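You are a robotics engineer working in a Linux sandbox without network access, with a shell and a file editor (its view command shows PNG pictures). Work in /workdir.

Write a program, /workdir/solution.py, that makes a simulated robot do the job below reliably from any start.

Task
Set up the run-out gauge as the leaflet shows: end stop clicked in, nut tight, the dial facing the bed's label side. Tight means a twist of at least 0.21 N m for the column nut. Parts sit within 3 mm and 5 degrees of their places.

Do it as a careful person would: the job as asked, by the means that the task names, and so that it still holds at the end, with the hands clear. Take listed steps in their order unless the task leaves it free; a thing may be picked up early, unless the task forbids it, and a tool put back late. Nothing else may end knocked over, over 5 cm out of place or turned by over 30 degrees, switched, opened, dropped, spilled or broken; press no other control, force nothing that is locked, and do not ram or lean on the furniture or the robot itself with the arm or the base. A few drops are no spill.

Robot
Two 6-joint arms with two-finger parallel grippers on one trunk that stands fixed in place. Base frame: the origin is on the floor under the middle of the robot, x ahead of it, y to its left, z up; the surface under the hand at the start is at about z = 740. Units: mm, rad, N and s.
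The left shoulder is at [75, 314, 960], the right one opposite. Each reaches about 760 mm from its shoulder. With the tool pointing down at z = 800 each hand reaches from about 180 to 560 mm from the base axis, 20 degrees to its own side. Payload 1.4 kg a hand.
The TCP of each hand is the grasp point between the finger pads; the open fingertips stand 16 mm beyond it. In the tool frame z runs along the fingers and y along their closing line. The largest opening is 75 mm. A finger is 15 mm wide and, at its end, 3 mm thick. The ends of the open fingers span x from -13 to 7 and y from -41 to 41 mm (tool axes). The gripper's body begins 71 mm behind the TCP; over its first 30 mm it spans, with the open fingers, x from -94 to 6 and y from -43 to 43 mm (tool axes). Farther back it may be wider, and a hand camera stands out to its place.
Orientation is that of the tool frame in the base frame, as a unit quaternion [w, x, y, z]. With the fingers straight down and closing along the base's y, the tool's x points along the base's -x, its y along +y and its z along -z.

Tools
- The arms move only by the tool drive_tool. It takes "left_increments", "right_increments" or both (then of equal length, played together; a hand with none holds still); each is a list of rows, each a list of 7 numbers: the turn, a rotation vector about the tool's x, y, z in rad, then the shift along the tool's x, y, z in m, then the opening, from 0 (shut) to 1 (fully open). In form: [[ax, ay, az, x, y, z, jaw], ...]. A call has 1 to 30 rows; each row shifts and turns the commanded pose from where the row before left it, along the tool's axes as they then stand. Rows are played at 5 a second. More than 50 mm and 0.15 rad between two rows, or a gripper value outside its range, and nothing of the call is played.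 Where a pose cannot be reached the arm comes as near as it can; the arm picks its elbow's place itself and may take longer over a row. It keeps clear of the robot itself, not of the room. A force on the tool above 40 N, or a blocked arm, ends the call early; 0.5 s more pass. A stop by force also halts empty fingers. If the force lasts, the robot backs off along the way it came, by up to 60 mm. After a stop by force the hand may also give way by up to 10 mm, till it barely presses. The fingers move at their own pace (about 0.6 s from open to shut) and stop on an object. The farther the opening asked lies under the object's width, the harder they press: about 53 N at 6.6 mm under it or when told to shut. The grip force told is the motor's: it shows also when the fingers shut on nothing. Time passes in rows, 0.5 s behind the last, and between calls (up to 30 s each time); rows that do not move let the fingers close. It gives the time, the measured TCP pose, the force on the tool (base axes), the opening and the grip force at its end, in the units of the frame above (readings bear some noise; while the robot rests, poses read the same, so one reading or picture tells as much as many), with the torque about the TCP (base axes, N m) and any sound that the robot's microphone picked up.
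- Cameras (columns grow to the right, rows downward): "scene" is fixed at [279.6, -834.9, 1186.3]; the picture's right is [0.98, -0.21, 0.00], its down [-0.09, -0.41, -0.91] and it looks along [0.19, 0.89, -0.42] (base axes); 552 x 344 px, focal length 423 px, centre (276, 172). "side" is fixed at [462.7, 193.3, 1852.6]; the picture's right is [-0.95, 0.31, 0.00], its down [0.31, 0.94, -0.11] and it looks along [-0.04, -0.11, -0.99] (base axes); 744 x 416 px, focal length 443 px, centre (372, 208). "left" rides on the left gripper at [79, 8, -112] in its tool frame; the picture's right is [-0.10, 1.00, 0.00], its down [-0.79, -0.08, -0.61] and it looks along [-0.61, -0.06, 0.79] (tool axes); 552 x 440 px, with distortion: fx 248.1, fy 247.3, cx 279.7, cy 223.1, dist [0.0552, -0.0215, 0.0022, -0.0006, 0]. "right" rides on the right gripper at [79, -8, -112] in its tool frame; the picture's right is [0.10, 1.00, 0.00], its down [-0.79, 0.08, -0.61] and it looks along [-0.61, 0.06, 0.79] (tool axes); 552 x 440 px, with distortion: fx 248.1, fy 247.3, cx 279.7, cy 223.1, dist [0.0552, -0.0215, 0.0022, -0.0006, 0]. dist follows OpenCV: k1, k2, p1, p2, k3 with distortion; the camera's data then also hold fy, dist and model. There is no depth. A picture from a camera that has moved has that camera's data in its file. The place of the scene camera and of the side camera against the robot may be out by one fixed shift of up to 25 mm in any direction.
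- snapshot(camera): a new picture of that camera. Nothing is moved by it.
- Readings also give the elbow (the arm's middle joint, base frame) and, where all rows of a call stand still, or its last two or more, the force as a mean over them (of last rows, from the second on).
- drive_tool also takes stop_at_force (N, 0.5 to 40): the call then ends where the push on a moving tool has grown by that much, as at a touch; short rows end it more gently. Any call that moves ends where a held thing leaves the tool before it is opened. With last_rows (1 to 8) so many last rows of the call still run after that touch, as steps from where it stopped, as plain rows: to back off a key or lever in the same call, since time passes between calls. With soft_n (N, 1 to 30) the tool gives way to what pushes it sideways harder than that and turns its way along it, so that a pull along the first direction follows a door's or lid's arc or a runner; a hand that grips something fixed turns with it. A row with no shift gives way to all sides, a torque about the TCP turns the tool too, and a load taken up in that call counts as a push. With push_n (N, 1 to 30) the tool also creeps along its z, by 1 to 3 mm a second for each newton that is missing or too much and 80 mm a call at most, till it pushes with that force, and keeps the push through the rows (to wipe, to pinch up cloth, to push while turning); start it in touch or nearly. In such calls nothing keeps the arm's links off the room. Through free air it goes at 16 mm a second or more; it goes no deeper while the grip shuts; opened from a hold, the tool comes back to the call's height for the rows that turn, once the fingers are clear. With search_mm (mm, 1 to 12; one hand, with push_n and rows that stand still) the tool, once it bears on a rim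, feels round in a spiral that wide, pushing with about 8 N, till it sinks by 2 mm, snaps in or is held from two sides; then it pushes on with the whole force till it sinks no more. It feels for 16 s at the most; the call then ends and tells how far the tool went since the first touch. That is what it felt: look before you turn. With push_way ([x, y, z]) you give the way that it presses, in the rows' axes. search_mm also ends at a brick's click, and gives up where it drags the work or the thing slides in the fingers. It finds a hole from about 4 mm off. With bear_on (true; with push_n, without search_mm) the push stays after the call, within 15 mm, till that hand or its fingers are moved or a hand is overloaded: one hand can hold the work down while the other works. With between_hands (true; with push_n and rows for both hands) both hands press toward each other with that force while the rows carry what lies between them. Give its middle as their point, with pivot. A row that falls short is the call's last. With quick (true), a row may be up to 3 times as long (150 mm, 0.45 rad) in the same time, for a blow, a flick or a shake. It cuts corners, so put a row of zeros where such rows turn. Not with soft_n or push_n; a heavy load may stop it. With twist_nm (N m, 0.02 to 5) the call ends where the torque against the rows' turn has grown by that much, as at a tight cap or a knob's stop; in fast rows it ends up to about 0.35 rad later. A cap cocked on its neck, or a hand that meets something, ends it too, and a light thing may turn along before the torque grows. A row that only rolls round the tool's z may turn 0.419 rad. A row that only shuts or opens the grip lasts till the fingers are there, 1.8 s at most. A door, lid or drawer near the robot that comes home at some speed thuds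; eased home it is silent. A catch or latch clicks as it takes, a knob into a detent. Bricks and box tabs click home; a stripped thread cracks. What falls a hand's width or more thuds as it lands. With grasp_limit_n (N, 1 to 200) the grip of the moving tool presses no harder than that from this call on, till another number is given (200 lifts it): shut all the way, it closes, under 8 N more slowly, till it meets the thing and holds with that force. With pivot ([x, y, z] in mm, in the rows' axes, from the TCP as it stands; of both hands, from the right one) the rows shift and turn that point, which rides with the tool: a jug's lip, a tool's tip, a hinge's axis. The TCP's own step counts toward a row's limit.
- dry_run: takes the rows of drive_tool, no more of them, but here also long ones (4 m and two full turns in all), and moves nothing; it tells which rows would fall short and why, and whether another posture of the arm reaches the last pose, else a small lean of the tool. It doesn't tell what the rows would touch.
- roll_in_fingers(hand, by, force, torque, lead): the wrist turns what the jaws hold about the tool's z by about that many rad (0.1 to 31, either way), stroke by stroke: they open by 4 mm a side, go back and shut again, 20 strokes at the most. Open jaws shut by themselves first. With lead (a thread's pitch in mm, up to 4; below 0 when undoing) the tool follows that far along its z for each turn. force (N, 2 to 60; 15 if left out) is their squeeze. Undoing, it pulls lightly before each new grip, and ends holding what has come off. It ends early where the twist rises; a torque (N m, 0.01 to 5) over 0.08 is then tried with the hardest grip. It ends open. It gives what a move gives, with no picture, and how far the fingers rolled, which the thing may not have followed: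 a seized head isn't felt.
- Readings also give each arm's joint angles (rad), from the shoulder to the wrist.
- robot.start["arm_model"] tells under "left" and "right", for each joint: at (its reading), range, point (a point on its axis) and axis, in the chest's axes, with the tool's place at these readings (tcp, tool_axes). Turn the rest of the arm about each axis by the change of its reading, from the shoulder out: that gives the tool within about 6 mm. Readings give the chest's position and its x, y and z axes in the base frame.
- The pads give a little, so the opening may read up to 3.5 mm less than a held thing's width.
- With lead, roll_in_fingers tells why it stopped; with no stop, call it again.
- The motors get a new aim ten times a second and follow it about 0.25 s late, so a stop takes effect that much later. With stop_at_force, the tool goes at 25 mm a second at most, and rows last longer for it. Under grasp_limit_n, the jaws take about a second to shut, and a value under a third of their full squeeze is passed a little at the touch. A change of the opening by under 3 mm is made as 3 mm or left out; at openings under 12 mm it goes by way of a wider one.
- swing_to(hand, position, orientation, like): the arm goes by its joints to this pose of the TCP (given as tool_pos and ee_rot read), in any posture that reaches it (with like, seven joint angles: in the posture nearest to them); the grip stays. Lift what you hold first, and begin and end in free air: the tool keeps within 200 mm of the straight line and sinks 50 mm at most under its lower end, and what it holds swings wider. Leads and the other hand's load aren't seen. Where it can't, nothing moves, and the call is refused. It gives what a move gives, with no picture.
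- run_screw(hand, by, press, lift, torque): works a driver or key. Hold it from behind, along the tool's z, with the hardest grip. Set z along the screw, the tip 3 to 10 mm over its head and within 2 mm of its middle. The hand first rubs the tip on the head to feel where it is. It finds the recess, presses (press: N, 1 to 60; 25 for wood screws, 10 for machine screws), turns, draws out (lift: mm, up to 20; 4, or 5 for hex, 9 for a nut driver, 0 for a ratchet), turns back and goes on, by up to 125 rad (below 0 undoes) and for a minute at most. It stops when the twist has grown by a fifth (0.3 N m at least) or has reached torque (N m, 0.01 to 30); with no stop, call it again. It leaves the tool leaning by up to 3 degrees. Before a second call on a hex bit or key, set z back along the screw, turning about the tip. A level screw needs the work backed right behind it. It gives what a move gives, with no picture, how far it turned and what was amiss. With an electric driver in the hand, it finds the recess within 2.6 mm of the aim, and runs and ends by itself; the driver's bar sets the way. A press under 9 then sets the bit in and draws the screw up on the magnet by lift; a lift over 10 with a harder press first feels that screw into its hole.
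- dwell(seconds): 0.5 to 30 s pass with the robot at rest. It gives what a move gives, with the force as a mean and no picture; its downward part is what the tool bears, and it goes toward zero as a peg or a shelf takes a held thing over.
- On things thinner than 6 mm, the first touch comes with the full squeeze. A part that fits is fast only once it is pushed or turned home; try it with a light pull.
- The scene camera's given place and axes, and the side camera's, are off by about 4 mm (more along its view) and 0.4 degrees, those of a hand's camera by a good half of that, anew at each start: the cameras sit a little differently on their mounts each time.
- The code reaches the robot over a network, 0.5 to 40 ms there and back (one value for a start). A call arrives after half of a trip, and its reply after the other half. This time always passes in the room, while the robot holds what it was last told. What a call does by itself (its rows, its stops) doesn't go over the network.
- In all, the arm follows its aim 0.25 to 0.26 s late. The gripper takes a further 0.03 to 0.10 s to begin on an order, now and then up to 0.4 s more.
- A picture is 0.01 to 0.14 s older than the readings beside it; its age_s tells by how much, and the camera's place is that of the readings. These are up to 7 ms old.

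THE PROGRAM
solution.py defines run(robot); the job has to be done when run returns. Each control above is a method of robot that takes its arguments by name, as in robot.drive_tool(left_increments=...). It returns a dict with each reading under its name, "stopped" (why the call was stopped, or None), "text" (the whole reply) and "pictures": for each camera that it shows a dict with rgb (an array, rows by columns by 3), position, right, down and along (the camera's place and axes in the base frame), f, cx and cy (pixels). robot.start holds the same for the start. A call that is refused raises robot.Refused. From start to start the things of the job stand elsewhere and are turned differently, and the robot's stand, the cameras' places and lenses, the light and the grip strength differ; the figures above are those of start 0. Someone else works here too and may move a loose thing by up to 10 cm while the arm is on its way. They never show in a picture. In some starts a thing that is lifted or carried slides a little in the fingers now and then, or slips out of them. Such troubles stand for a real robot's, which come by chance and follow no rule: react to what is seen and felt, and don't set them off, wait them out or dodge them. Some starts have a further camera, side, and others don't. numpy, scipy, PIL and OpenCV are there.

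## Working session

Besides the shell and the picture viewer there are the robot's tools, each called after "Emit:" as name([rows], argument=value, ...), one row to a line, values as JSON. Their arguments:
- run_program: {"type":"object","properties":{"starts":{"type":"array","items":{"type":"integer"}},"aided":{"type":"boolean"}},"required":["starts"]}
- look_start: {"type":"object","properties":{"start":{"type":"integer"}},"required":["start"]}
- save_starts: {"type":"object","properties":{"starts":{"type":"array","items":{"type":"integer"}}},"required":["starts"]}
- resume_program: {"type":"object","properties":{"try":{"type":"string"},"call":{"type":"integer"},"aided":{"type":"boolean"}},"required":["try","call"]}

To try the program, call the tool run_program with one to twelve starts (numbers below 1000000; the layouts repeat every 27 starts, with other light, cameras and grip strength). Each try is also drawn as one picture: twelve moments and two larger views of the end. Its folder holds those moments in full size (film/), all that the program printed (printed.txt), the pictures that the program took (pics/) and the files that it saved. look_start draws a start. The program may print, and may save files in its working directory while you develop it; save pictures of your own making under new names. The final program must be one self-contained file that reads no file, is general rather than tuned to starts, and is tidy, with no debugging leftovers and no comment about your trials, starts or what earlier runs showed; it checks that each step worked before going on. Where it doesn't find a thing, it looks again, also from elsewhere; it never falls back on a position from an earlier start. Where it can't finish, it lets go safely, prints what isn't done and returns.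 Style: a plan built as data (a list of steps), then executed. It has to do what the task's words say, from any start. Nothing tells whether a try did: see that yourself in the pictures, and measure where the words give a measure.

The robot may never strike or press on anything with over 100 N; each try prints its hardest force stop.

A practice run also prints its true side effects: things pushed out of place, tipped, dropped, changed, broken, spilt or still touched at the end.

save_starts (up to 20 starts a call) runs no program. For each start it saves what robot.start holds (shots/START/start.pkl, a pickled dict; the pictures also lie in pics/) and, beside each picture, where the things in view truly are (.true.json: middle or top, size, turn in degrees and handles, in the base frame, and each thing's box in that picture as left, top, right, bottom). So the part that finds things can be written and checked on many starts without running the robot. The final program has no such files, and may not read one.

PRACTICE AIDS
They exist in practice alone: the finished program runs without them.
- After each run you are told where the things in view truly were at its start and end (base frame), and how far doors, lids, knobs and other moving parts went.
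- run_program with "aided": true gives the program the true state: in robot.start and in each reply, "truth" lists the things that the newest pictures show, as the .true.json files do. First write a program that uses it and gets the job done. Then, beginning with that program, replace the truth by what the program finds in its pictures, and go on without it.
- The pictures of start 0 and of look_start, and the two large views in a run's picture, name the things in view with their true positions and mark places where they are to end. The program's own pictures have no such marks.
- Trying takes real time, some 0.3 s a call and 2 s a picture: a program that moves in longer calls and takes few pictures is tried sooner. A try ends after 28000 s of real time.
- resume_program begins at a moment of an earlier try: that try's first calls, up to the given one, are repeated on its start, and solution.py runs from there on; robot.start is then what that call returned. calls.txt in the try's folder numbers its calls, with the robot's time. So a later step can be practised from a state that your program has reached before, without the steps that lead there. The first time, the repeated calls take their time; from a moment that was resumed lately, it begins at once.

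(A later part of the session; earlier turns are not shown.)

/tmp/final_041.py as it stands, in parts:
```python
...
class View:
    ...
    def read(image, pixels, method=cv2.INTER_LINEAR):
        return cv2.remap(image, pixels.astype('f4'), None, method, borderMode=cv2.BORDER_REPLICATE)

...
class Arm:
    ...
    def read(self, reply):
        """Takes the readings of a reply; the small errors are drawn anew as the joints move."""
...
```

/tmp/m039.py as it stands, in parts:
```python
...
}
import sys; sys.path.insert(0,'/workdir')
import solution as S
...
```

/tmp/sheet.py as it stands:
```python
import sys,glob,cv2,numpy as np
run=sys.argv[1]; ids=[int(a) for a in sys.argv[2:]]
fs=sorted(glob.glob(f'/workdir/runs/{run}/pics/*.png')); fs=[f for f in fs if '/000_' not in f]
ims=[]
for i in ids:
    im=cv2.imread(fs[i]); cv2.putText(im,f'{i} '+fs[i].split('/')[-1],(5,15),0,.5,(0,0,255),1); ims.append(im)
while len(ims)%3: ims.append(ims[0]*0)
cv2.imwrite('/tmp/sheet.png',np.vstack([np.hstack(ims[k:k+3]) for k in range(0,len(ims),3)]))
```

Emit:
run_program(starts=[312,313,314,315,316,317,318,319,320,321,322,330])

```text
start 312: the program ran to its end; ended at 1244 s after 849 calls; force stops 0; side effects: none; picture: runs/041_start312/film.png
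truly, at the start (base frame, mm): gauge bed middle [478.0, 41.0, 763.0], turned -84.0 degrees; roller stand middle [380.0, 262.0, 760.0], turned 101.0 degrees; roller stand middle [688.0, 301.0, 760.0], turned 76.0 degrees; steel roller middle [459.0, 259.0, 775.0], turned -88.0 degrees; steel roller middle [505.0, 260.0, 775.0], turned -88.0 degrees; steel roller middle [551.0, 262.0, 775.0], turned -88.0 degrees; steel roller middle [597.0, 263.0, 775.0], turned -88.0 degrees; square column middle [628.0, -285.0, 808.0], turned -85.0 degrees; test bar middle [342.0, 43.0, 764.0], turned -104.0 degrees; dial arm middle [732.0, -283.0, 747.0], turned -174.0 degrees; small dial indicator middle [524.0, -187.0, 749.0], turned -176.0 degrees; brass end stop middle [623.0, -223.0, 805.0], turned -85.0 degrees; column nut middle [352.0, -116.0, 747.0], turned -85.0 degrees; nylon bar rest middle [342.0, 43.0, 753.0], turned -104.0 degrees; nylon roller holder middle [528.0, 261.0, 760.0], turned -88.0 degrees; short spacer middle [543.0, -536.0, 746.0], turned -83.0 degrees
truly, at the end (base frame, mm): gauge bed middle [478.0, 41.0, 763.0], turned -84.0 degrees; roller stand middle [448.0, 113.0, 778.0], turned 95.0 degrees; roller stand middle [464.0, -36.0, 778.0], turned 96.0 degrees; steel roller middle [465.0, 115.0, 793.0], turned -85.0 degrees; steel roller middle [431.0, 111.0, 793.0], turned -85.0 degrees; steel roller middle [480.0, -34.0, 793.0], turned -84.0 degrees; steel roller middle [447.0, -37.0, 793.0], turned -84.0 degrees; square column middle [513.0, 45.0, 812.0], turned -84.0 degrees; test bar middle [456.0, 39.0, 805.0], turned -84.0 degrees; dial arm middle [483.0, 42.0, 841.0], turned -85.0 degrees; small dial indicator middle [454.0, 39.0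, 860.0], turned -85.0 degrees; brass end stop middle [442.0, 166.0, 781.0], turned -31.0 degrees; column nut middle [512.0, 44.0, 855.0], turned -66.0 degrees; long spacer middle [476.0, -564.0, 751.0], turned -83.0 degrees; nylon roller holder middle [528.0, 261.0, 760.0], turned -88.0 degrees; long spacer middle [484.0, -634.0, 751.0], turned -83.0 degrees
fit the dial arm: the dial arm is not where it was; trying again
fit the dial arm: the dial arm is not where it was; trying again
fit the dial arm: the right arm does not reach so far; trying again
fit the dial arm: the right arm does not reach so far; trying again
fit the dial arm: the right arm does not reach so far; trying again
fit the dial arm: the right arm does not reach so far; trying again
fit the dial arm: the right arm does not reach so far; trying again
fit the dial arm: the right arm does not reach so far; trying again
fit the dial arm: the right arm does not reach so far; trying again
fit the dial arm: the dial arm is not where it was; trying again
The gauge is set up.

start 313: the program ran to its end; ended at 915 s after 622 calls; force stops 0; side effects: none; picture: runs/041_start313/film.png
truly, at the start (base frame, mm): gauge bed middle [444.0, 53.0, 763.0], turned -105.0 degrees; roller stand middle [357.0, 464.0, 760.0], turned -107.0 degrees; roller stand middle [301.0, 185.0, 760.0], turned 152.0 degrees; steel roller middle [379.0, 363.0, 775.0], turned -124.0 degrees; steel roller middle [417.0, 337.0, 775.0], turned -124.0 degrees; steel roller middle [455.0, 311.0, 775.0], turned -124.0 degrees; steel roller middle [493.0, 286.0, 775.0], turned -124.0 degrees; square column middle [563.0, -232.0, 808.0], turned -104.0 degrees; test bar middle [281.0, 17.0, 764.0], turned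 -86.0 degrees; dial arm middle [337.0, -193.0, 747.0], turned 20.0 degrees; small dial indicator middle [451.0, -197.0, 749.0], turned 173.0 degrees; brass end stop middle [578.0, -172.0, 805.0], turned -104.0 degrees; column nut middle [391.0, -362.0, 747.0], turned 41.0 degrees; nylon bar rest middle [281.0, 17.0, 753.0], turned -86.0 degrees; nylon roller holder middle [436.0, 324.0, 760.0], turned -124.0 degrees; nylon gauge holder middle [563.0, -232.0, 761.0], turned -104.0 degrees
truly, at the end (base frame, mm): gauge bed middle [444.0, 53.0, 763.0], turned -105.0 degrees; roller stand middle [403.0, -15.0, 778.0], turned -105.0 degrees; roller stand middle [442.0, 131.0, 778.0], turned 75.0 degrees; steel roller middle [458.0, 126.0, 793.0], turned -105.0 degrees; steel roller middle [425.0, 135.0, 793.0], turned -105.0 degrees; steel roller middle [420.0, -19.0, 793.0], turned -105.0 degrees; steel roller middle [387.0, -10.0, 793.0], turned -105.0 degrees; square column middle [478.0, 44.0, 812.0], turned -16.0 degrees; test bar middle [423.0, 59.0, 805.0], turned -105.0 degrees; dial arm middle [450.0, 51.0, 841.0], turned -106.0 degrees; small dial indicator middle [422.0, 59.0, 860.0], turned -104.0 degrees; brass end stop middle [455.0, 182.0, 781.0], turned -45.0 degrees; column nut middle [478.0, 44.0, 855.0], turned 80.0 degrees; long spacer middle [325.0, -513.0, 751.0], turned -94.0 degrees; short spacer middle [396.0, -497.0, 746.0], turned -94.0 degrees; long spacer middle [321.0, -583.0, 751.0], turned -94.0 degrees
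The gauge is set up.

start 314: the program ran to its end; ended at 961 s after 666 calls; force stops 0; side effects: none; picture: runs/041_start314/film.png
truly, at the start (base frame, mm): gauge bed middle [446.0, -41.0, 763.0], turned -96.0 degrees; roller stand middle [593.0, 217.0, 760.0], turned 8.0 degrees; roller stand middle [468.0, 306.0, 760.0], turned 168.0 degrees; steel roller middle [337.0, 212.0, 775.0], turned -86.0 degrees; steel roller middle [383.0, 215.0, 775.0], turned -86.0 degrees; steel roller middle [428.0, 218.0, 775.0], turned -86.0 degrees; steel roller middle [474.0, 220.0, 775.0], turned -86.0 degrees; square column middle [479.0, -322.0, 808.0], turned -89.0 degrees; test bar middle [331.0, -25.0, 764.0], turned -96.0 degrees; dial arm middle [601.0, 12.0, 747.0], turned -179.0 degrees; small dial indicator middle [595.0, -359.0, 749.0], turned -163.0 degrees; brass end stop middle [477.0, -260.0, 805.0], turned -89.0 degrees; column nut middle [258.0, -271.0, 747.0], turned 51.0 degrees; nylon roller holder middle [406.0, 216.0, 760.0], turned -86.0 degrees; nylon bar rest middle [331.0, -25.0, 753.0], turned -96.0 degrees; nylon gauge holder middle [479.0, -322.0, 761.0], turned -89.0 degrees
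truly, at the end (base frame, mm): gauge bed middle [446.0, -41.0, 763.0], turned -96.0 degrees; roller stand middle [417.0, -114.0, 778.0], turned -96.0 degrees; roller stand middle [432.0, 36.0, 778.0], turned 84.0 degrees; steel roller middle [449.0, 34.0, 793.0], turned -96.0 degrees; steel roller middle [415.0, 37.0, 793.0], turned -96.0 degrees; steel roller middle [434.0, -115.0, 793.0], turned -96.0 degrees; steel roller middle [400.0, -112.0, 793.0], turned -96.0 degrees; square column middle [481.0, -45.0, 812.0], turned -96.0 degrees; test bar middle [424.0, -38.0, 805.0], turned -96.0 degrees; dial arm middle [452.0, -42.0, 841.0], turned -96.0 degrees; small dial indicator middle [423.0, -39.0, 860.0], turned -96.0 degrees; brass end stop middle [437.0, 89.0, 781.0], turned -22.0 degrees; column nut middle [480.0, -45.0, 855.0], turned 163.0 degrees; long spacer middle [291.0, -560.0, 751.0], turned -97.0 degrees; short spacer middle [363.0, -549.0, 746.0], turned -97.0 degrees; long spacer middle [283.0, -630.0, 751.0], turned -97.0 degrees
fit the test bar: the test bar has slipped out of the fingers; trying again
The gauge is set up.

start 315: the program ran to its end; ended at 1060 s after 754 calls; force stops 0; side effects: none; picture: runs/041_start315/film.png
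truly, at the start (base frame, mm): gauge bed middle [484.0, 40.0, 763.0], turned -68.0 degrees; roller stand middle [351.0, 255.0, 760.0], turned -123.0 degrees; roller stand middle [351.0, 332.0, 760.0], turned 80.0 degrees; steel roller middle [450.0, 318.0, 775.0], turned -88.0 degrees; steel roller middle [496.0, 320.0, 775.0], turned -88.0 degrees; steel roller middle [542.0, 322.0, 775.0], turned -88.0 degrees; steel roller middle [588.0, 324.0, 775.0], turned -88.0 degrees; square column middle [580.0, -216.0, 808.0], turned -88.0 degrees; test bar middle [313.0, 9.0, 764.0], turned -96.0 degrees; dial arm middle [668.0, -209.0, 747.0], turned 146.0 degrees; small dial indicator middle [466.0, -248.0, 749.0], turned -140.0 degrees; brass end stop middle [577.0, -154.0, 805.0], turned -88.0 degrees; column nut middle [325.0, -156.0, 747.0], turned -110.0 degrees; long spacer middle [410.0, -521.0, 751.0], turned -88.0 degrees; long spacer middle [413.0, -591.0, 751.0], turned -88.0 degrees; short spacer middle [479.0, -499.0, 746.0], turned -88.0 degrees
truly, at the end (base frame, mm): gauge bed middle [484.0, 40.0, 763.0], turned -68.0 degrees; roller stand middle [491.0, -37.0, 778.0], turned 111.0 degrees; roller stand middle [436.0, 102.0, 778.0], turned 111.0 degrees; steel roller middle [451.0, 109.0, 793.0], turned -69.0 degrees; steel roller middle [420.0, 96.0, 793.0], turned -69.0 degrees; steel roller middle [506.0, -32.0, 793.0], turned -69.0 degrees; steel roller middle [475.0, -43.0, 793.0], turned -69.0 degrees; square column middle [517.0, 53.0, 812.0], turned -69.0 degrees; test bar middle [463.0, 33.0, 805.0], turned -69.0 degrees; dial arm middle [490.0, 43.0, 841.0], turned -69.0 degrees; small dial indicator middle [462.0, 32.0, 860.0],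 turned -69.0 degrees; brass end stop middle [416.0, 152.0, 781.0], turned -34.0 degrees; column nut middle [516.0, 53.0, 855.0], turned -104.0 degrees; long spacer middle [410.0, -521.0, 751.0], turned -88.0 degrees; long spacer middle [413.0, -591.0, 751.0], turned -88.0 degrees; short spacer middle [479.0, -499.0, 746.0], turned -88.0 degrees
check the gauge: the first roller does not sit in its place; trying again
check the gauge: the first roller does not sit in its place; trying again
check the gauge: the first roller does not sit in its place; trying again
The gauge is set up.

start 316: the program ran to its end; ended at 999 s after 727 calls; force stops 0; side effects: none; picture: runs/041_start316/film.png
truly, at the start (base frame, mm): gauge bed middle [435.0, -2.0, 763.0], turned -79.0 degrees; roller stand middle [283.0, 239.0, 760.0], turned -16.0 degrees; roller stand middle [467.0, 349.0, 760.0], turned 118.0 degrees; steel roller middle [400.0, 224.0, 775.0], turned -87.0 degrees; steel roller middle [446.0, 227.0, 775.0], turned -87.0 degrees; steel roller middle [492.0, 229.0, 775.0], turned -87.0 degrees; steel roller middle [538.0, 231.0, 775.0], turned -87.0 degrees; square column middle [456.0, -315.0, 808.0], turned -121.0 degrees; test bar middle [294.0, -22.0, 764.0], turned -86.0 degrees; dial arm middle [238.0, -209.0, 747.0], turned -7.0 degrees; small dial indicator middle [330.0, -431.0, 749.0], turned -27.0 degrees; brass end stop middle [488.0, -262.0, 805.0], turned -121.0 degrees; column nut middle [263.0, -370.0, 747.0], turned -176.0 degrees; nylon gauge holder middle [456.0, -315.0, 761.0], turned -121.0 degrees; nylon bar rest middle [294.0, -22.0, 753.0], turned -86.0 degrees; nylon roller holder middle [469.0, 228.0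, 760.0], turned -87.0 degrees
truly, at the end (base frame, mm): gauge bed middle [436.0, -2.0, 763.0], turned -79.0 degrees; roller stand middle [400.0, 67.0, 778.0], turned -79.0 degrees; roller stand middle [428.0, -80.0, 778.0], turned 101.0 degrees; steel roller middle [416.0, 71.0, 793.0], turned -79.0 degrees; steel roller middle [384.0, 64.0, 793.0], turned -79.0 degrees; steel roller middle [445.0, -77.0, 793.0], turned -79.0 degrees; steel roller middle [412.0, -83.0, 793.0], turned -79.0 degrees; square column middle [471.0, 4.0, 812.0], turned -78.0 degrees; test bar middle [414.0, -5.0, 804.0], turned -79.0 degrees; dial arm middle [442.0, -1.0, 841.0], turned -79.0 degrees; small dial indicator middle [413.0, -6.0, 860.0], turned -81.0 degrees; brass end stop middle [390.0, 120.0, 781.0], turned -58.0 degrees; column nut middle [470.0, 4.0, 855.0], turned -27.0 degrees; long spacer middle [322.0, -541.0, 751.0], turned -91.0 degrees; short spacer middle [393.0, -522.0, 746.0], turned -91.0 degrees; nylon gauge holder middle [456.0, -315.0, 761.0], turned -121.0 degrees
fit the end stop: the end stop does not sit in its place; trying again
fit the nut: the nut does not sit in its place; trying again
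The gauge is set up.

start 317: the program ran to its end; ended at 942 s after 679 calls; force stops 0; side effects: none; picture: runs/041_start317/film.png
truly, at the start (base frame, mm): gauge bed middle [477.0, 39.0, 763.0], turned -82.0 degrees; roller stand middle [379.0, 280.0, 760.0], turned 119.0 degrees; roller stand middle [380.0, 410.0, 760.0], turned 43.0 degrees; steel roller middle [494.0, 294.0, 775.0], turned -65.0 degrees; steel roller middle [535.0, 313.0, 775.0], turned -65.0 degrees; steel roller middle [577.0, 332.0, 775.0], turned -65.0 degrees; steel roller middle [619.0, 352.0, 775.0], turned -65.0 degrees; square column middle [557.0, -231.0, 808.0], turned -102.0 degrees; test bar middle [350.0, 80.0, 764.0], turned -96.0 degrees; dial arm middle [360.0, -308.0, 747.0], turned 120.0 degrees; small dial indicator middle [371.0, -203.0, 749.0], turned 47.0 degrees; brass end stop middle [570.0, -170.0, 805.0], turned -102.0 degrees; column nut middle [636.0, -88.0, 747.0], turned 7.0 degrees; nylon bar rest middle [350.0, 80.0, 753.0], turned -96.0 degrees; nylon gauge holder middle [557.0, -231.0, 761.0], turned -102.0 degrees; nylon roller holder middle [556.0, 323.0, 760.0], turned -65.0 degrees
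truly, at the end (base frame, mm): gauge bed middle [477.0, 39.0, 763.0], turned -82.0 degrees; roller stand middle [446.0, 111.0, 778.0], turned 97.0 degrees; roller stand middle [465.0, -38.0, 778.0], turned 97.0 degrees; steel roller middle [462.0, 113.0, 793.0], turned -83.0 degrees; steel roller middle [429.0, 108.0, 793.0], turned -83.0 degrees; steel roller middle [482.0, -36.0, 793.0], turned -83.0 degrees; steel roller middle [449.0, -40.0, 793.0], turned -83.0 degrees; square column middle [512.0, 44.0, 812.0], turned -82.0 degrees; test bar middle [455.0, 37.0, 805.0], turned -82.0 degrees; dial arm middle [483.0, 41.0, 841.0], turned -83.0 degrees; small dial indicator middle [454.0, 37.0, 860.0], turned -82.0 degrees; brass end stop middle [438.0, 164.0, 781.0], turned -38.0 degrees; column nut middle [512.0, 44.0, 855.0], turned -34.0 degrees; long spacer middle [372.0, -508.0, 751.0], turned -90.0 degrees; long spacer middle [371.0, -578.0, 751.0], turned -90.0 degrees; short spacer middle [442.0, -488.0, 746.0], turned -90.0 degrees
The gauge is set up.

start 318: the program ran to its end; ended at 905 s after 632 calls; force stops 0; side effects: none; picture: runs/041_start318/film.png
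truly, at the start (base frame, mm): gauge bed middle [490.0, 127.0, 763.0], turned -83.0 degrees; roller stand middle [303.0, 354.0, 760.0], turned 27.0 degrees; roller stand middle [435.0, 458.0, 760.0], turned -31.0 degrees; steel roller middle [402.0, 336.0, 775.0], turned -89.0 degrees; steel roller middle [448.0, 337.0, 775.0], turned -89.0 degrees; steel roller middle [494.0, 338.0, 775.0], turned -89.0 degrees; steel roller middle [540.0, 339.0, 775.0], turned -89.0 degrees; square column middle [608.0, -116.0, 808.0], turned -86.0 degrees; test bar middle [351.0, 146.0, 764.0], turned -96.0 degrees; dial arm middle [351.0, -70.0, 747.0], turned -75.0 degrees; small dial indicator middle [323.0, -229.0, 749.0], turned 34.0 degrees; brass end stop middle [603.0, -54.0, 805.0], turned -86.0 degrees; column nut middle [520.0, -144.0, 747.0], turned -150.0 degrees; nylon bar rest middle [351.0, 146.0, 753.0], turned -96.0 degrees; nylon roller holder middle [471.0, 338.0, 760.0], turned -89.0 degrees; nylon gauge holder middle [608.0, -116.0, 761.0], turned -86.0 degrees
truly, at the end (base frame, mm): gauge bed middle [490.0, 127.0, 763.0], turned -83.0 degrees; roller stand middle [459.0, 199.0, 778.0], turned 97.0 degrees; roller stand middle [477.0, 50.0, 778.0], turned -83.0 degrees; steel roller middle [476.0, 202.0, 793.0], turned -83.0 degrees; steel roller middle [442.0, 198.0, 793.0], turned -83.0 degrees; steel roller middle [494.0, 52.0, 793.0], turned -83.0 degrees; steel roller middle [460.0, 49.0, 793.0], turned -83.0 degrees; square column middle [525.0, 132.0, 812.0], turned -83.0 degrees; test bar middle [468.0, 125.0, 804.0], turned -83.0 degrees; dial arm middle [495.0, 129.0, 841.0], turned -83.0 degrees; small dial indicator middle [466.0,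 125.0, 860.0], turned -82.0 degrees; brass end stop middle [452.0, 252.0, 781.0], turned -113.0 degrees; column nut middle [524.0, 132.0, 855.0], turned 156.0 degrees; long spacer middle [411.0, -455.0, 751.0], turned -86.0 degrees; long spacer middle [416.0, -525.0, 751.0], turned -86.0 degrees; nylon roller holder middle [470.0, 338.0, 760.0], turned -90.0 degrees
The gauge is set up.

start 319: the program ran to its end; ended at 990 s after 738 calls; force stops 0; side effects: none; picture: runs/041_start319/film.png
truly, at the start (base frame, mm): gauge bed middle [517.0, -33.0, 763.0], turned -88.0 degrees; roller stand middle [394.0, 308.0, 760.0], turned -170.0 degrees; roller stand middle [503.0, 365.0, 760.0], turned -64.0 degrees; steel roller middle [474.0, 236.0, 775.0], turned -93.0 degrees; steel roller middle [520.0, 233.0, 775.0], turned -93.0 degrees; steel roller middle [566.0, 231.0, 775.0], turned -93.0 degrees; steel roller middle [612.0, 228.0, 775.0], turned -93.0 degrees; square column middle [657.0, -327.0, 808.0], turned -109.0 degrees; test bar middle [389.0, -5.0, 764.0], turned -91.0 degrees; dial arm middle [399.0, -270.0, 747.0], turned -122.0 degrees; small dial indicator middle [553.0, -254.0, 749.0], turned 72.0 degrees; brass end stop middle [678.0, -268.0, 805.0], turned -109.0 degrees; column nut middle [516.0, -340.0, 747.0], turned 88.0 degrees; long spacer middle [444.0, -564.0, 751.0], turned -91.0 degrees; long spacer middle [442.0, -634.0, 751.0], turned -91.0 degrees; short spacer middle [514.0, -546.0, 746.0], turned -91.0 degrees
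truly, at the end (base frame, mm): gauge bed middle [517.0, -33.0, 763.0], turned -88.0 degrees; roller stand middle [492.0, 41.0, 778.0], turned -88.0 degrees; roller stand middle [497.0, -109.0, 778.0], turned -88.0 degrees; steel roller middle [509.0, 41.0, 793.0], turned -88.0 degrees; steel roller middle [475.0, 40.0, 793.0], turned -88.0 degrees; steel roller middle [514.0, -109.0, 793.0], turned -88.0 degrees; steel roller middle [481.0, -110.0, 793.0], turned -88.0 degrees; square column middle [552.0, -32.0, 812.0], turned -88.0 degrees; test bar middle [495.0, -34.0, 804.0], turned -88.0 degrees; dial arm middle [523.0, -34.0, 841.0], turned -88.0 degrees; small dial indicator middle [494.0, -35.0, 860.0], turned -89.0 degrees; brass end stop middle [490.0, 94.0, 781.0], turned -60.0 degrees; column nut middle [552.0, -32.0, 855.0], turned 89.0 degrees; long spacer middle [444.0, -564.0, 751.0], turned -91.0 degrees; long spacer middle [442.0, -634.0, 751.0], turned -91.0 degrees; short spacer middle [514.0, -546.0, 746.0], turned -91.0 degrees
The gauge is set up.

start 320: the program ran to its end; ended at 948 s after 628 calls; force stops 0; side effects: none; picture: runs/041_start320/film.png
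truly, at the start (base frame, mm): gauge bed middle [378.0, 225.0, 763.0], turned 80.0 degrees; roller stand middle [302.0, 537.0, 760.0], turned 69.0 degrees; roller stand middle [209.0, 509.0, 760.0], turned -156.0 degrees; steel roller middle [277.0, 441.0, 775.0], turned -87.0 degrees; steel roller middle [323.0, 444.0, 775.0], turned -87.0 degrees; steel roller middle [369.0, 446.0, 775.0], turned -87.0 degrees; steel roller middle [415.0, 449.0, 775.0], turned -87.0 degrees; square column middle [523.0, -89.0, 808.0], turned -82.0 degrees; test bar middle [209.0, 252.0, 764.0], turned -95.0 degrees; dial arm middle [327.0, -75.0, 747.0], turned -33.0 degrees; small dial indicator middle [471.0, -55.0, 749.0], turned 167.0 degrees; brass end stop middle [515.0, -28.0, 805.0], turned -82.0 degrees; column nut middle [269.0, 5.0, 747.0], turned 121.0 degrees; nylon roller holder middle [346.0, 445.0, 760.0], turned -87.0 degrees; nylon bar rest middle [209.0, 252.0, 753.0], turned -95.0 degrees; nylon gauge holder middle [523.0, -89.0, 761.0], turned -82.0 degrees
truly, at the end (base frame, mm): gauge bed middle [378.0, 225.0, 763.0], turned 80.0 degrees; roller stand middle [412.0, 295.0, 778.0], turned 80.0 degrees; roller stand middle [387.0, 147.0, 778.0], turned 80.0 degrees; steel roller middle [370.0, 150.0, 793.0], turned -100.0 degrees; steel roller middle [403.0, 145.0, 793.0], turned -100.0 degrees; steel roller middle [395.0, 298.0, 793.0], turned -100.0 degrees; steel roller middle [428.0, 293.0, 793.0], turned -100.0 degrees; square column middle [343.0, 231.0, 812.0], turned -10.0 degrees; test bar middle [399.0, 220.0, 804.0], turned -100.0 degrees; dial arm middle [372.0, 226.0, 841.0], turned 80.0 degrees; small dial indicator middle [401.0, 221.0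, 860.0], turned 81.0 degrees; brass end stop middle [378.0, 94.0, 781.0], turned -91.0 degrees; column nut middle [343.0, 231.0, 855.0], turned 127.0 degrees; long spacer middle [316.0, -380.0, 751.0], turned -86.0 degrees; long spacer middle [321.0, -450.0, 751.0], turned -86.0 degrees; nylon roller holder middle [346.0, 443.0, 760.0], turned -87.0 degrees
The gauge is set up.

start 321: the program ran to its end; ended at 916 s after 654 calls; force stops 0; side effects: none; picture: runs/041_start321/film.png
truly, at the start (base frame, mm): gauge bed middle [518.0, 18.0, 763.0], turned -107.0 degrees; roller stand middle [377.0, 327.0, 760.0], turned 128.0 degrees; roller stand middle [511.0, 367.0, 760.0], turned 170.0 degrees; steel roller middle [399.0, 238.0, 775.0], turned -83.0 degrees; steel roller middle [445.0, 243.0, 775.0], turned -83.0 degrees; steel roller middle [491.0, 249.0, 775.0], turned -83.0 degrees; steel roller middle [536.0, 254.0, 775.0], turned -83.0 degrees; square column middle [616.0, -297.0, 808.0], turned -76.0 degrees; test bar middle [353.0, 67.0, 764.0], turned -92.0 degrees; dial arm middle [340.0, -279.0, 747.0], turned -24.0 degrees; small dial indicator middle [499.0, -376.0, 749.0], turned 141.0 degrees; brass end stop middle [601.0, -237.0, 805.0], turned -76.0 degrees; column nut middle [412.0, -184.0, 747.0], turned 3.0 degrees; long spacer middle [446.0, -633.0, 751.0], turned -86.0 degrees; short spacer middle [509.0, -538.0, 746.0], turned -86.0 degrees; short spacer middle [525.0, -617.0, 746.0], turned -86.0 degrees
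truly, at the end (base frame, mm): gauge bed middle [518.0, 18.0, 763.0], turned -107.0 degrees; roller stand middle [518.0, 96.0, 778.0], turned 73.0 degrees; roller stand middle [475.0, -47.0, 778.0], turned 73.0 degrees; steel roller middle [535.0, 92.0, 793.0], turned -107.0 degrees; steel roller middle [502.0, 101.0, 793.0], turned -107.0 degrees; steel roller middle [491.0, -52.0, 793.0], turned -107.0 degrees; steel roller middle [459.0, -42.0, 793.0], turned -107.0 degrees; square column middle [552.0, 8.0, 812.0], turned -17.0 degrees; test bar middle [497.0, 25.0, 804.0], turned -107.0 degrees; dial arm middle [524.0, 16.0, 841.0], turned -107.0 degrees; small dial indicator middle [496.0, 25.0, 860.0], turned -106.0 degrees; brass end stop middle [534.0, 147.0, 781.0], turned -29.0 degrees; column nut middle [551.0, 8.0, 855.0], turned 22.0 degrees; long spacer middle [440.0, -563.0, 751.0], turned -86.0 degrees; nylon roller holder middle [467.0, 247.0, 760.0], turned -83.0 degrees; short spacer middle [509.0, -538.0, 746.0], turned -86.0 degrees
The gauge is set up.

start 322: the program ran to its end; ended at 949 s after 671 calls; force stops 0; side effects: none; picture: runs/041_start322/film.png
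truly, at the start (base frame, mm): gauge bed middle [478.0, 58.0, 763.0], turned -107.0 degrees; roller stand middle [363.0, 342.0, 760.0], turned 163.0 degrees; roller stand middle [297.0, 349.0, 760.0], turned -151.0 degrees; steel roller middle [448.0, 313.0, 775.0], turned -115.0 degrees; steel roller middle [490.0, 293.0, 775.0], turned -115.0 degrees; steel roller middle [532.0, 274.0, 775.0], turned -115.0 degrees; steel roller middle [574.0, 255.0, 775.0], turned -115.0 degrees; square column middle [563.0, -224.0, 808.0], turned -91.0 degrees; test bar middle [332.0, 84.0, 764.0], turned -101.0 degrees; dial arm middle [278.0, -323.0, 747.0], turned -90.0 degrees; small dial indicator middle [431.0, -197.0, 749.0], turned 152.0 degrees; brass end stop middle [564.0, -162.0, 805.0], turned -91.0 degrees; column nut middle [349.0, -172.0, 747.0], turned 17.0 degrees; nylon bar rest middle [332.0, 84.0, 753.0], turned -101.0 degrees; nylon roller holder middle [511.0, 284.0, 760.0], turned -115.0 degrees; nylon gauge holder middle [563.0, -224.0, 761.0], turned -91.0 degrees
truly, at the end (base frame, mm): gauge bed middle [478.0, 58.0, 763.0], turned -107.0 degrees; roller stand middle [435.0, -7.0, 778.0], turned 73.0 degrees; roller stand middle [478.0, 136.0, 778.0], turned -107.0 degrees; steel roller middle [495.0, 132.0, 793.0], turned -107.0 degrees; steel roller middle [462.0, 141.0, 793.0], turned -107.0 degrees; steel roller middle [452.0, -12.0, 793.0], turned -107.0 degrees; steel roller middle [419.0, -2.0, 793.0], turned -107.0 degrees; square column middle [512.0, 48.0, 812.0], turned -17.0 degrees; test bar middle [457.0, 65.0, 804.0], turned -107.0 degrees; dial arm middle [484.0, 56.0, 841.0], turned -107.0 degrees; small dial indicator middle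 [456.0, 65.0, 860.0], turned -106.0 degrees; brass end stop middle [494.0, 188.0, 781.0], turned -44.0 degrees; column nut middle [511.0, 48.0, 855.0], turned 19.0 degrees; long spacer middle [294.0, -493.0, 751.0], turned -97.0 degrees; short spacer middle [366.0, -481.0, 746.0], turned -97.0 degrees; long spacer middle [286.0, -562.0, 751.0], turned -97.0 degrees
The gauge is set up.

start 330: the program ran to its end; ended at 931 s after 649 calls; force stops 0; side effects: none; picture: runs/041_start330/film.png
truly, at the start (base frame, mm): gauge bed middle [458.0, -13.0, 763.0], turned -96.0 degrees; roller stand middle [499.0, 334.0, 760.0], turned 59.0 degrees; roller stand middle [414.0, 320.0, 760.0], turned 97.0 degrees; steel roller middle [406.0, 232.0, 775.0], turned -105.0 degrees; steel roller middle [451.0, 220.0, 775.0], turned -105.0 degrees; steel roller middle [495.0, 208.0, 775.0], turned -105.0 degrees; steel roller middle [540.0, 196.0, 775.0], turned -105.0 degrees; square column middle [557.0, -309.0, 808.0], turned -93.0 degrees; test bar middle [335.0, 40.0, 764.0], turned -90.0 degrees; dial arm middle [475.0, -269.0, 747.0], turned 162.0 degrees; small dial indicator middle [605.0, -150.0, 749.0], turned 90.0 degrees; brass end stop middle [560.0, -247.0, 805.0], turned -93.0 degrees; column nut middle [673.0, -337.0, 747.0], turned 20.0 degrees; nylon bar rest middle [335.0, 40.0, 753.0], turned -90.0 degrees; nylon gauge holder middle [557.0, -309.0, 761.0], turned -93.0 degrees; nylon roller holder middle [473.0, 214.0, 760.0], turned -105.0 degrees
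truly, at the end (base frame, mm): gauge bed middle [458.0, -13.0, 763.0], turned -96.0 degrees; roller stand middle [429.0, -86.0, 778.0], turned 84.0 degrees; roller stand middle [443.0, 64.0, 778.0], turned 84.0 degrees; steel roller middle [460.0, 62.0, 793.0], turned -96.0 degrees; steel roller middle [427.0, 66.0, 793.0], turned -96.0 degrees; steel roller middle [446.0, -87.0, 793.0], turned -96.0 degrees; steel roller middle [412.0, -84.0, 793.0], turned -96.0 degrees; square column middle [493.0, -17.0, 812.0], turned -96.0 degrees; test bar middle [436.0, -10.0, 805.0], turned -95.0 degrees; dial arm middle [464.0, -14.0, 841.0], turned -96.0 degrees; small dial indicator middle [435.0, -11.0, 860.0], turned -97.0 degrees; brass end stop middle [449.0, 117.0, 781.0], turned -32.0 degrees; column nut middle [492.0, -16.0, 855.0], turned 20.0 degrees; long spacer middle [364.0, -585.0, 751.0], turned -93.0 degrees; short spacer middle [434.0, -568.0, 746.0], turned -93.0 degrees; long spacer middle [360.0, -655.0, 751.0], turned -93.0 degrees
The gauge is set up.
```

```bash
cd /workdir; python - <<'EOF'
s=open('/tmp/m039.py').read()
i=s.index('D={'); j=s.index('import sys')
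D='''D={
312:((478,41,-84),[(448,113),(464,-36),(465,115),(431,111),(480,-34),(447,-37),(513,45),(456,39),(483,42),(454,39),(442,166),(512,44)],-85),
313:((444,53,-105),[(403,-15),(442,131),(458,126),(425,135),(420,-19),(387,-10),(478,44),(423,59),(450,51),(422,59),(455,182),(478,44)],-104),
314:((446,-41,-96),[(417,-114),(432,36),(449,34),(415,37),(434,-115),(400,-112),(481,-45),(424,-38),(452,-42),(423,-39),(437,89),(480,-45)],-96),
315:((484,40,-68.5),[(491,-37),(436,102),(451,109),(420,96),(506,-32),(475,-43),(517,53),(463,33),(490,43),(462,32),(416,152),(516,53)],-69),
316:((436,-2,-79),[(400,67),(428,-80),(416,71),(384,64),(445,-77),(412,-83),(471,4),(414,-5),(442,-1),(413,-6),(390,120),(470,4)],-81),
317:((477,39,-82),[(446,111),(465,-38),(462,113),(429,108),(482,-36),(449,-40),(512,44),(455,37),(483,41),(454,37),(438,164),(512,44)],-82),
318:((490,127,-83),[(459,199),(477,50),(476,202),(442,198),(494,52),(460,49),(525,132),(468,125),(495,129),(466,125),(452,252),(524,132)],-82),
319:((517,-33,-88),[(492,41),(497,-109),(509,41),(475,40),(514,-109),(481,-110),(552,-32),(495,-34),(523,-34),(494,-35),(490,94),(552,-32)],-89),
320:((378,225,80),[(412,295),(387,147),(370,150),(403,145),(395,298),(428,293),(343,231),(399,220),(372,226),(401,221),(378,94),(343,231)],81),
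321:((518,18,-107),[(518,96),(475,-47),(535,92),(502,101),(491,-52),(459,-42),(552,8),(497,25),(524,16),(496,25),(534,147),(551,8)],-106),
322:((478,58,-107),[(435,-7),(478,136),(495,132),(462,141),(452,-12),(419,-2),(512,48),(457,65),(484,56),(456,65),(494,188),(511,48)],-106),
330:((458,-13,-96),[(429,-86),(443,64),(460,62),(427,66),(446,-87),(412,-84),(493,-17),(436,-10),(464,-14),(435,-11),(449,117),(492,-16)],-97),
}
'''
open('/tmp/m041.py','w').write(s[:i]+D+s[j:])
EOF
python /tmp/m041.py; grep -n snapshot runs/041_start312/calls.txt | awk '$2>440 && $2<800 {printf "%d:%d ", NR-1, $2}'
```

```text
stand stand rol rol rol rol col bar arm dial stop nut
312 [0.4 0.1 0.3 1.  0.4 0.8 0.8 0.2 2.  2.1 0.8 2. ] dial turn -1
313 [1.3 0.2 0.9 1.3 1.2 0.7 0.8 0.2 0.8 0.8 1.3 0.8] dial turn 1
314 [1.  0.1 0.7 0.8 1.3 0.5 0.8 0.3 1.  1.2 0.6 1.8] dial turn 0
315 [0.8 0.3 1.3 0.8 0.4 1.1 0.5 0.7 0.7 1.5 0.7 1.5] dial turn -0.5
316 [0.4 0.7 0.5 0.3 0.3 0.5 0.9 0.8 0.9 1.4 0.1 1.6] dial turn -2
317 [1.5 0.7 1.  0.6 0.  0.7 0.6 0.6 1.4 1.6 1.1 0.6] dial turn 0
318 [0.2 0.3 1.4 1.4 0.3 1.5 1.  0.2 2.3 2.3 0.5 1.8] dial turn 1
319 [0.4 0.7 0.8 1.1 0.9 0.7 1.  0.7 1.6 1.6 0.8 1. ] dial turn -1
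320 [0.7 0.5 0.4 0.6 1.4 1.2 0.5 0.9 0.9 1.3 0.9 0.5] dial turn 1
321 [0.9 0.3 0.7 1.1 0.2 0.5 0.7 0.1 0.7 1.1 0.6 1.5] dial turn 1
322 [0.3 0.9 0.7 1.1 1.2 0.5 0.7 0.1 0.7 1.1 0.9 1.5] dial turn 1
330 [1.  1.  0.4 0.7 1.3 0.5 0.8 0.3 1.  1.2 0.6 2. ] dial turn -1
116:444 117:467 118:476 119:488 120:498 121:502 122:504 123:515 124:524 125:528 126:530 127:540 128:543 129:544 130:554 131:564 132:568 133:570 134:571 135:581 136:591 137:595 138:597 139:607 140:616 141:619 142:621 143:622 144:631 145:641 146:645 147:647 148:655 149:664 150:667 151:668 152:678 153:687 154:691 155:693 156:694 157:704 158:718 159:728 160:731 161:733 162:741 163:744 164:745 165:746 166:750 167:755 168:759 169:759 170:761 171:761 172:780 173:780 174:791 175:793 176:794 177:796 178:798 
```

```bash
cd /workdir && python /tmp/sheet.py 041_start312 119 122 126 129 134 147 156 158 161 && python -c "
import cv2
im=cv2.imread('/tmp/sheet.png'); cv2.imwrite('/tmp/sheet.png',cv2.resize(im,None,fx=.8,fy=.8,interpolation=cv2.INTER_AREA))"; grep -n "class Route" -A130 src/e_plan.py
```

```text
162:class Route:
163-    """The cheapest way to get a part to its goal: in one grip, or with set-downs or a hand-over."""
164-    SET_DOWN, HAND_OVER = 2.5, 4.
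165-    IN_THE_AIR = combine(shift((340, 410, 410), (0, -70, 70), (940, 970, 970)),
166-                         pose(Rotation.random(700, random_state=1).as_matrix()))
167-
168-    def __init__(self, cell, thing, goal, depth):
169-        self.cell, self.thing, self.kind, self.depth = cell, thing, thing.kind, depth
170-        self.goals = goal @ self.kind.symmetry
171-        self.to_go = {arm: self.stance(arm, self.goals, self.kind.tools, self.kind.widths, depth).min(1)
172-                      + self.kind.costs for arm in cell.arms}
173-        self.stations = None
174-
175-    def stance(self, arm, places, tools, widths, depth):
176-        """Costs of gripping or letting go, by grip and by the part's place."""
177-        tools = (places[None] @ tools[:, None]).reshape(-1, 4, 4)
178-        widths, cost = np.repeat(widths, len(places)), arm.strain(tools)
179-        low = apply(tools, np.array([[7, 0, 16], [-94, 0, -38], [89, 0, -104]]))[..., 2].min(1) < TABLE
180-        cost[low | (tools[:, 2, 2] > .2)] = np.inf
181-        k = np.flatnonzero(np.isfinite(cost))
182-        cost[k] += .3 * (arm.strain(shift(z=depth + 15) @ tools[k]) + arm.strain(tools[k] @ shift(z=-50)))
183-        cost[k] += (np.arccos(np.clip(-tools[k, 2, 2], -1, 1)) / (45 * DEG)) ** 2
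184-        for width in np.unique(widths):
185-            k, room = np.flatnonzero(np.isfinite(cost) & (widths == width)), ROOM
186-            for opening, back in ((opening_for(width), 0), (width, 0), (opening_for(width), 30)):
187-                backed = tools[k] @ shift(z=-back)
188-                room = np.minimum(room, hand_clearance(self.cell, arm, backed, opening, [self.thing]))
189-                cost[k[room < 1.2]] = np.inf
190-                k, room = k[room >= 1.2], room[room >= 1.2]
191-            cost[k] += 2 / room
192-            for back in (0, 30):
193-                links = link_balls(arm.frames_at(arm.solve(tools[k] @ shift(z=-back))))
194-                cost[k[clearance(self.cell, arm, links, [self.thing]) < 6]] = np.inf
195-        return cost.reshape(-1, len(places))
196-
197-    def free_spots(self):
198-        """A few places on the table, among the things, with the most room round them."""
199-        x, y = np.meshgrid(np.arange(220, 620, 12), np.arange(-420, 520, 12))
200-        spots = np.c_[x.ravel(), y.ravel(), np.full(x.size, TABLE + 6)]
201-        room = np.minimum(85, 45 + self.kind.shape.radius - (spots[:, :2] @ self.cell.field[:, :2].T
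202-                                                             + self.cell.field[:, 2]).max(1) * 2)
203-        for other in self.cell.things:
204-            if other.known and other is not self.thing:
205-                room = np.minimum(room, other.shape.gap(apply(inverse(other.pose), spots)))
206-        worth = room + 15 * (room > self.kind.shape.radius + 8)
207-        chosen = [np.argmax(worth - .12 * np.abs(np.linalg.norm(spots[:, :2] - arm.foot[:2, 3], axis=1) - reach))
208-                  for arm, reach in product(self.cell.arms, (290, 420))]
209-        return spots[np.unique(chosen)] * [1, 1, 0]
210-
211-    def on_the_table(self, rests):
212-        """The part at the free spots, turned every way in which it has room."""
213-        rests = [pose(p=-self.kind.middle(M) * [1, 1, 0]) @ M for M in rests]
214-        places = combine(pose(p=self.free_spots()), spins(Z, 18), rests)
215-        return places[self.room_round(self.thing, places) > 8]
216-
217-    def room_round(self, thing, places):
218-        others = [(t.shape, t.pose) for t in self.cell.things if t.known and t is not thing]
219-        return gaps(placed(skin_balls(thing.shape, 8, 0), places), others)
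220-
221-    def add_stations(self):
222-        """Lets the cost to go of every grip profit from setting the part down and taking it anew."""
223-        kind, self.stations = self.kind, self.on_the_table(self.kind.stands)
224-        if len(self.stations):
225-            at = {arm: self.stance(arm, self.stations, kind.tools, kind.widths, 5) + .3 * kind.costs[:, None]
226-                  for arm in self.cell.arms}
227-            for _ in range(2):
228-                self.from_station = np.min([(at[arm] + self.to_go[arm][:, None]).min(0) for arm in at], 0)
229-                for arm in at:
230-                    self.to_go[arm] = np.minimum(self.to_go[arm], self.SET_DOWN + (at[arm] + self.from_station).min(1))
231-
232-    def hand_overs(self, giver, tools, widths):
233-        """For each of the giver's grips, the best hand-over."""
234-        taker, kind = self.cell.other(giver), self.kind
235-        best = np.argsort(self.to_go[taker])[:max(12, 160 // len(kind.symmetry))]
236-        best = best[np.isfinite(self.to_go[taker][best])]
237-        if not len(best):
238-            return [Move('hand over', np.inf)] * len(tools)
239-        takes, grips = combine(kind.symmetry, kind.tools[best]), np.tile(best, len(kind.symmetry))
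240-        places = self.IN_THE_AIR @ pose(p=-kind.shape.centre)
241-        take_cost = np.array([taker.strain(places @ take) for take in takes]) + self.to_go[taker][grips, None]
242-        moves = []
243-        for tool, width in zip(tools, widths):
244-            cost = take_cost + giver.strain(places @ tool)
245-            room = np.zeros(len(takes))
246-            for wide in np.unique(kind.widths[grips]):
247-                k = np.flatnonzero((kind.widths[grips] == wide) & np.isfinite(cost.min(1)))
248-                if len(k):
249-                    room[k] = np.min([gaps(placed(hand_balls(a), takes[k]), hand_solids(tool, b)) for a, b in (
250-                        (opening_for(wide), width), (wide, opening_for(width)), (wide, width))], 0)
251-            cost += np.where(room > 4, 10 / np.maximum(room, 4), np.inf)[:, None] + self.HAND_OVER
252-            moves.append(Move('hand over', np.inf))
253-            for k, s in zip(*np.unravel_index(np.argsort(cost, None)[:15], cost.shape)):
254-                if np.isfinite(cost[k, s]) and self.can_meet(giver, places[s] @ tool, places[s] @ takes[k]):
255-                    moves[-1] = Move('hand over', cost[k, s], taker, takes[k], kind.widths[grips[k]], places[s])
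256-                    break
257-        return moves
258-
259-    def can_meet(self, giver, give, take):
260-        """Whether both arms have room at these poses and can back off from them."""
261-        for arm, tool, facing in ((giver, give, take), (self.cell.other(giver), take, give)):
262-            tools, other = tool @ shift(z=(0, -70)), self.cell.other(arm)
263-            if not np.isfinite(arm.strain(tools)).all():
264-                return False
265-            links, hand = link_balls(arm.frames_at(arm.solve(tools))), placed(hand_balls(FULL_OPENING), tools)
266-            if min(gaps(links, other.solids(other.solve(facing))).min(),
267-                   clearance(self.cell, arm, np.concatenate([links, hand], 1), [self.thing]).min()) < 20:
268-                return False
269-        return True
270-
271-    def pick(self):
272-        """The grip to begin with."""
273-        kind, places, moves = self.kind, self.thing.pose @ self.kind.symmetry, []
274-        lift = self.depth if self.thing.parent else 5
275-        cost = {arm: self.stance(arm, places, kind.tools, kind.widths, lift) + .5 * kind.costs[:, None]
276-                for arm in self.cell.arms}
277-
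278-        def move(arm, grip, to_go):
279-            return Move('pick', cost[arm][grip].min() + to_go, arm,
280-                        kind.symmetry[cost[arm][grip].argmin()] @ kind.tools[grip], kind.widths[grip])
281-
282-        def best():
283-            for arm in cost:
284-                grip = np.argmin(cost[arm].min(1) + self.to_go[arm])
285-                moves.append(move(arm, grip, self.to_go[arm][grip]))
286-            return min(moves, key=lambda m: m.cost)
287-
288-        if best().cost > self.SET_DOWN + 3.5:
289-            self.add_stations()
290-        if best().cost > self.HAND_OVER + 5:
291-            for arm in cost:
292-                grips = np.argsort(cost[arm].min(1))[:np.isfinite(cost[arm].min(1)).sum()]
```

View /tmp/sheet.png

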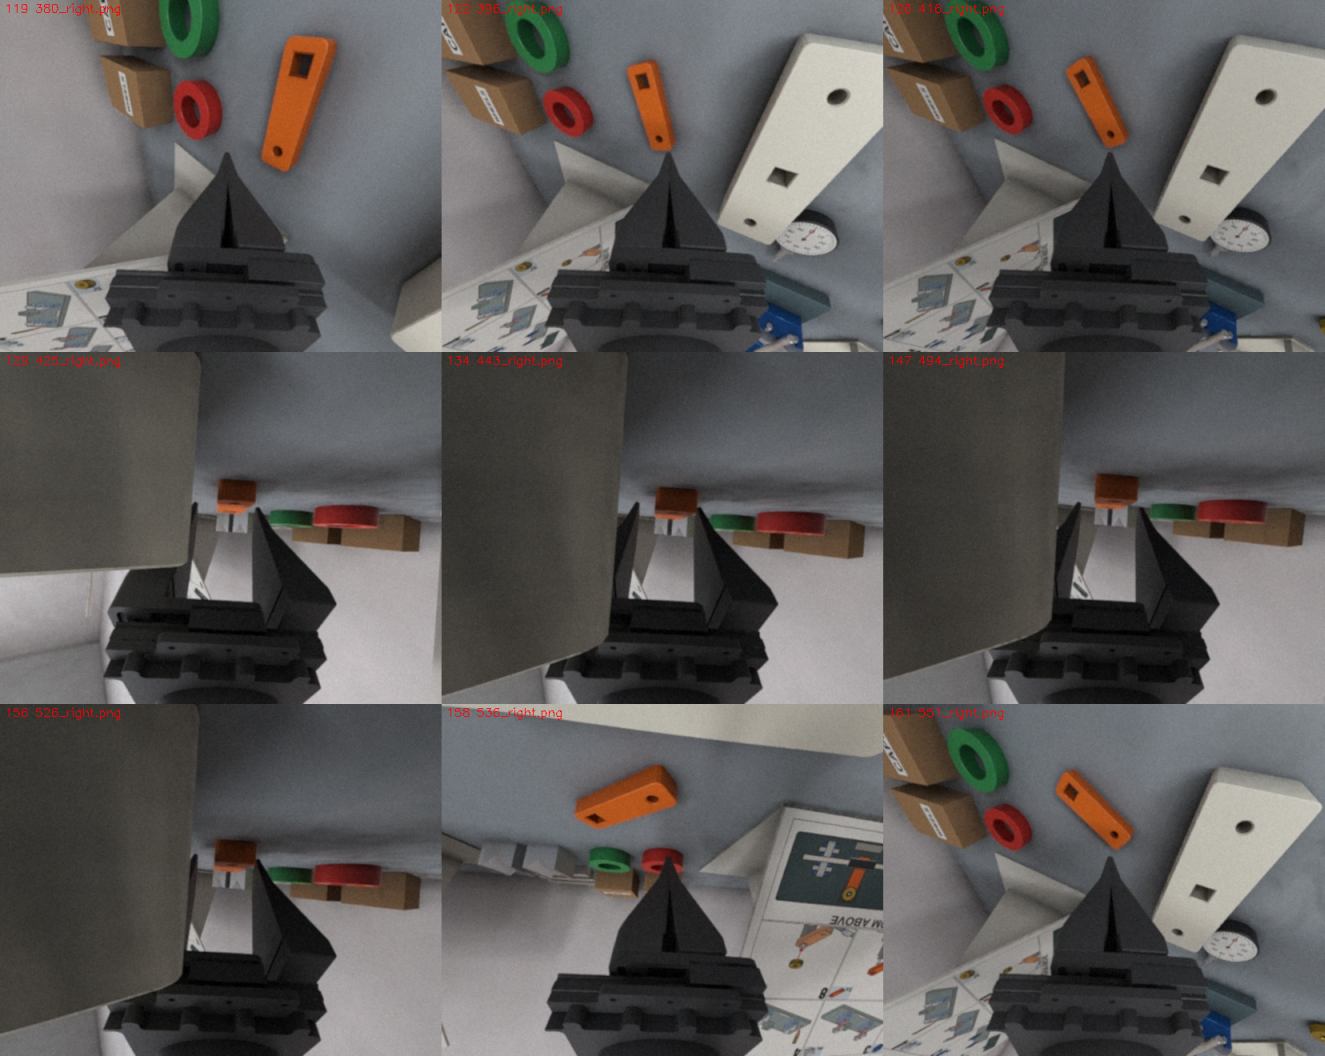

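```bash
cd /workdir && sed -n 293,345p src/e_plan.py
```

```text
                grips = np.r_[grips[:24], grips[24::len(grips) // 32 + 1]]
                for grip, over in zip(grips, self.hand_overs(arm, kind.tools[grips], kind.widths[grips])):
                    moves.append(move(arm, grip, over.cost))
        if np.isinf(best().cost):
            moves.append(self.odd_grip(self.thing.pose, lift))
        if np.isinf(best().cost):
            moves += self.make_room()
        return best()

    def odd_grip(self, place, lift):
        """The best of many finer and shallower grips, for a part that lies where no usual grip can be had."""
        kind, moves = self.kind, [Move('pick', np.inf)]
        tools = combine(kind.twins[:2], kind.tools, pose(p=PAD), turn(Y, np.arange(3) * 2.5 * DEG), pose(p=-PAD))
        widths = np.resize(np.repeat(kind.widths, 3), len(tools))
        places = combine(shift(z=(2.5, 5)), place, kind.symmetry)
        for arm in self.cell.arms:
            cost = self.stance(arm, places, tools, widths, lift) + .1 * (places[:, 2, 3] - place[2, 3])
            for k, s in zip(*np.unravel_index(np.argsort(cost, None)[:np.isfinite(cost).sum()], cost.shape)):
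                if kind.admits(tool := inverse(place) @ places[s] @ tools[k], widths[k]):
                    moves.append(Move('pick', cost[k, s], arm, tool, widths[k]))
                    break
        return min(moves, key=lambda m: m.cost)

    def nudges(self, thing, places, touch):
        """Pushes with the shut fingers that take a thing to each of the places; it stands at the third."""
        cell, tilts, rolls = self.cell, np.arange(0, 61, 3) * DEG, np.arange(-90, 91, 30) * DEG
        arm = min(cell.arms, key=lambda arm: apart(arm.foot, thing.pose @ touch)[0])
        outward = turn(Z, np.arctan2(*(thing.pose @ touch - arm.foot)[1::-1, 3]))
        attitudes = outward @ turn(Y, -tilts) @ DOWN @ turn(Z, rolls)[:, None] @ pose(p=-TIP)
        paths, worst = [], 0   # by roll
        for k, place in enumerate(places):
            tools = pose(p=(place @ touch)[:3, 3]) @ attitudes
            cost = arm.strain(tools) + 2 * tilts + np.where(np.isinf(worst), np.inf, 0)[..., None]
            room = hand_clearance(cell, arm, tools[np.isfinite(cost)], 0, [thing] if k else [])
            cost[np.isfinite(cost)] += np.where(room > 2, 4 / np.maximum(room, 2), np.inf)
            paths.append(tools[np.arange(len(rolls)), cost.argmin(1)])
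            worst = np.maximum(worst, cost.min(1))
            if np.isinf(worst.min()) or (k > 2 and self.room_round(thing, shift(z=4) @ places[[k]])[0] < -1):
                return
            if k > 3:
                path = inverse(thing.pose) @ np.array(paths)[:, worst.argmin()]
                yield Move('nudge', .3 * worst.min(), arm, path, place=place, thing=thing)

    def pushes(self, thing, sides):
        """Nudges that swing a long thing by an end, and straight ones from so many sides."""
        skin = apply(thing.pose, thing.shape.skin(3))
        long = np.linalg.eigh(np.cov(skin[:, :2].T))[1][:, 1]
        end = .85 * np.ptp(skin[:, :2] @ long) / 2
        lines = list(product((90, 270), (-end, end) if end > 24 else ()))   # each a direction and an offset
        lines += product((0, 180), (-3.5, 3.5) if sides > 4 else ())
        lines += product(np.linspace(0, 360, sides, False), [0])
        for angle, offset in lines:
            frame = pose(p=thing.middle) @ turn(Z, np.arctan2(*long[::-1]) + angle * DEG)
```

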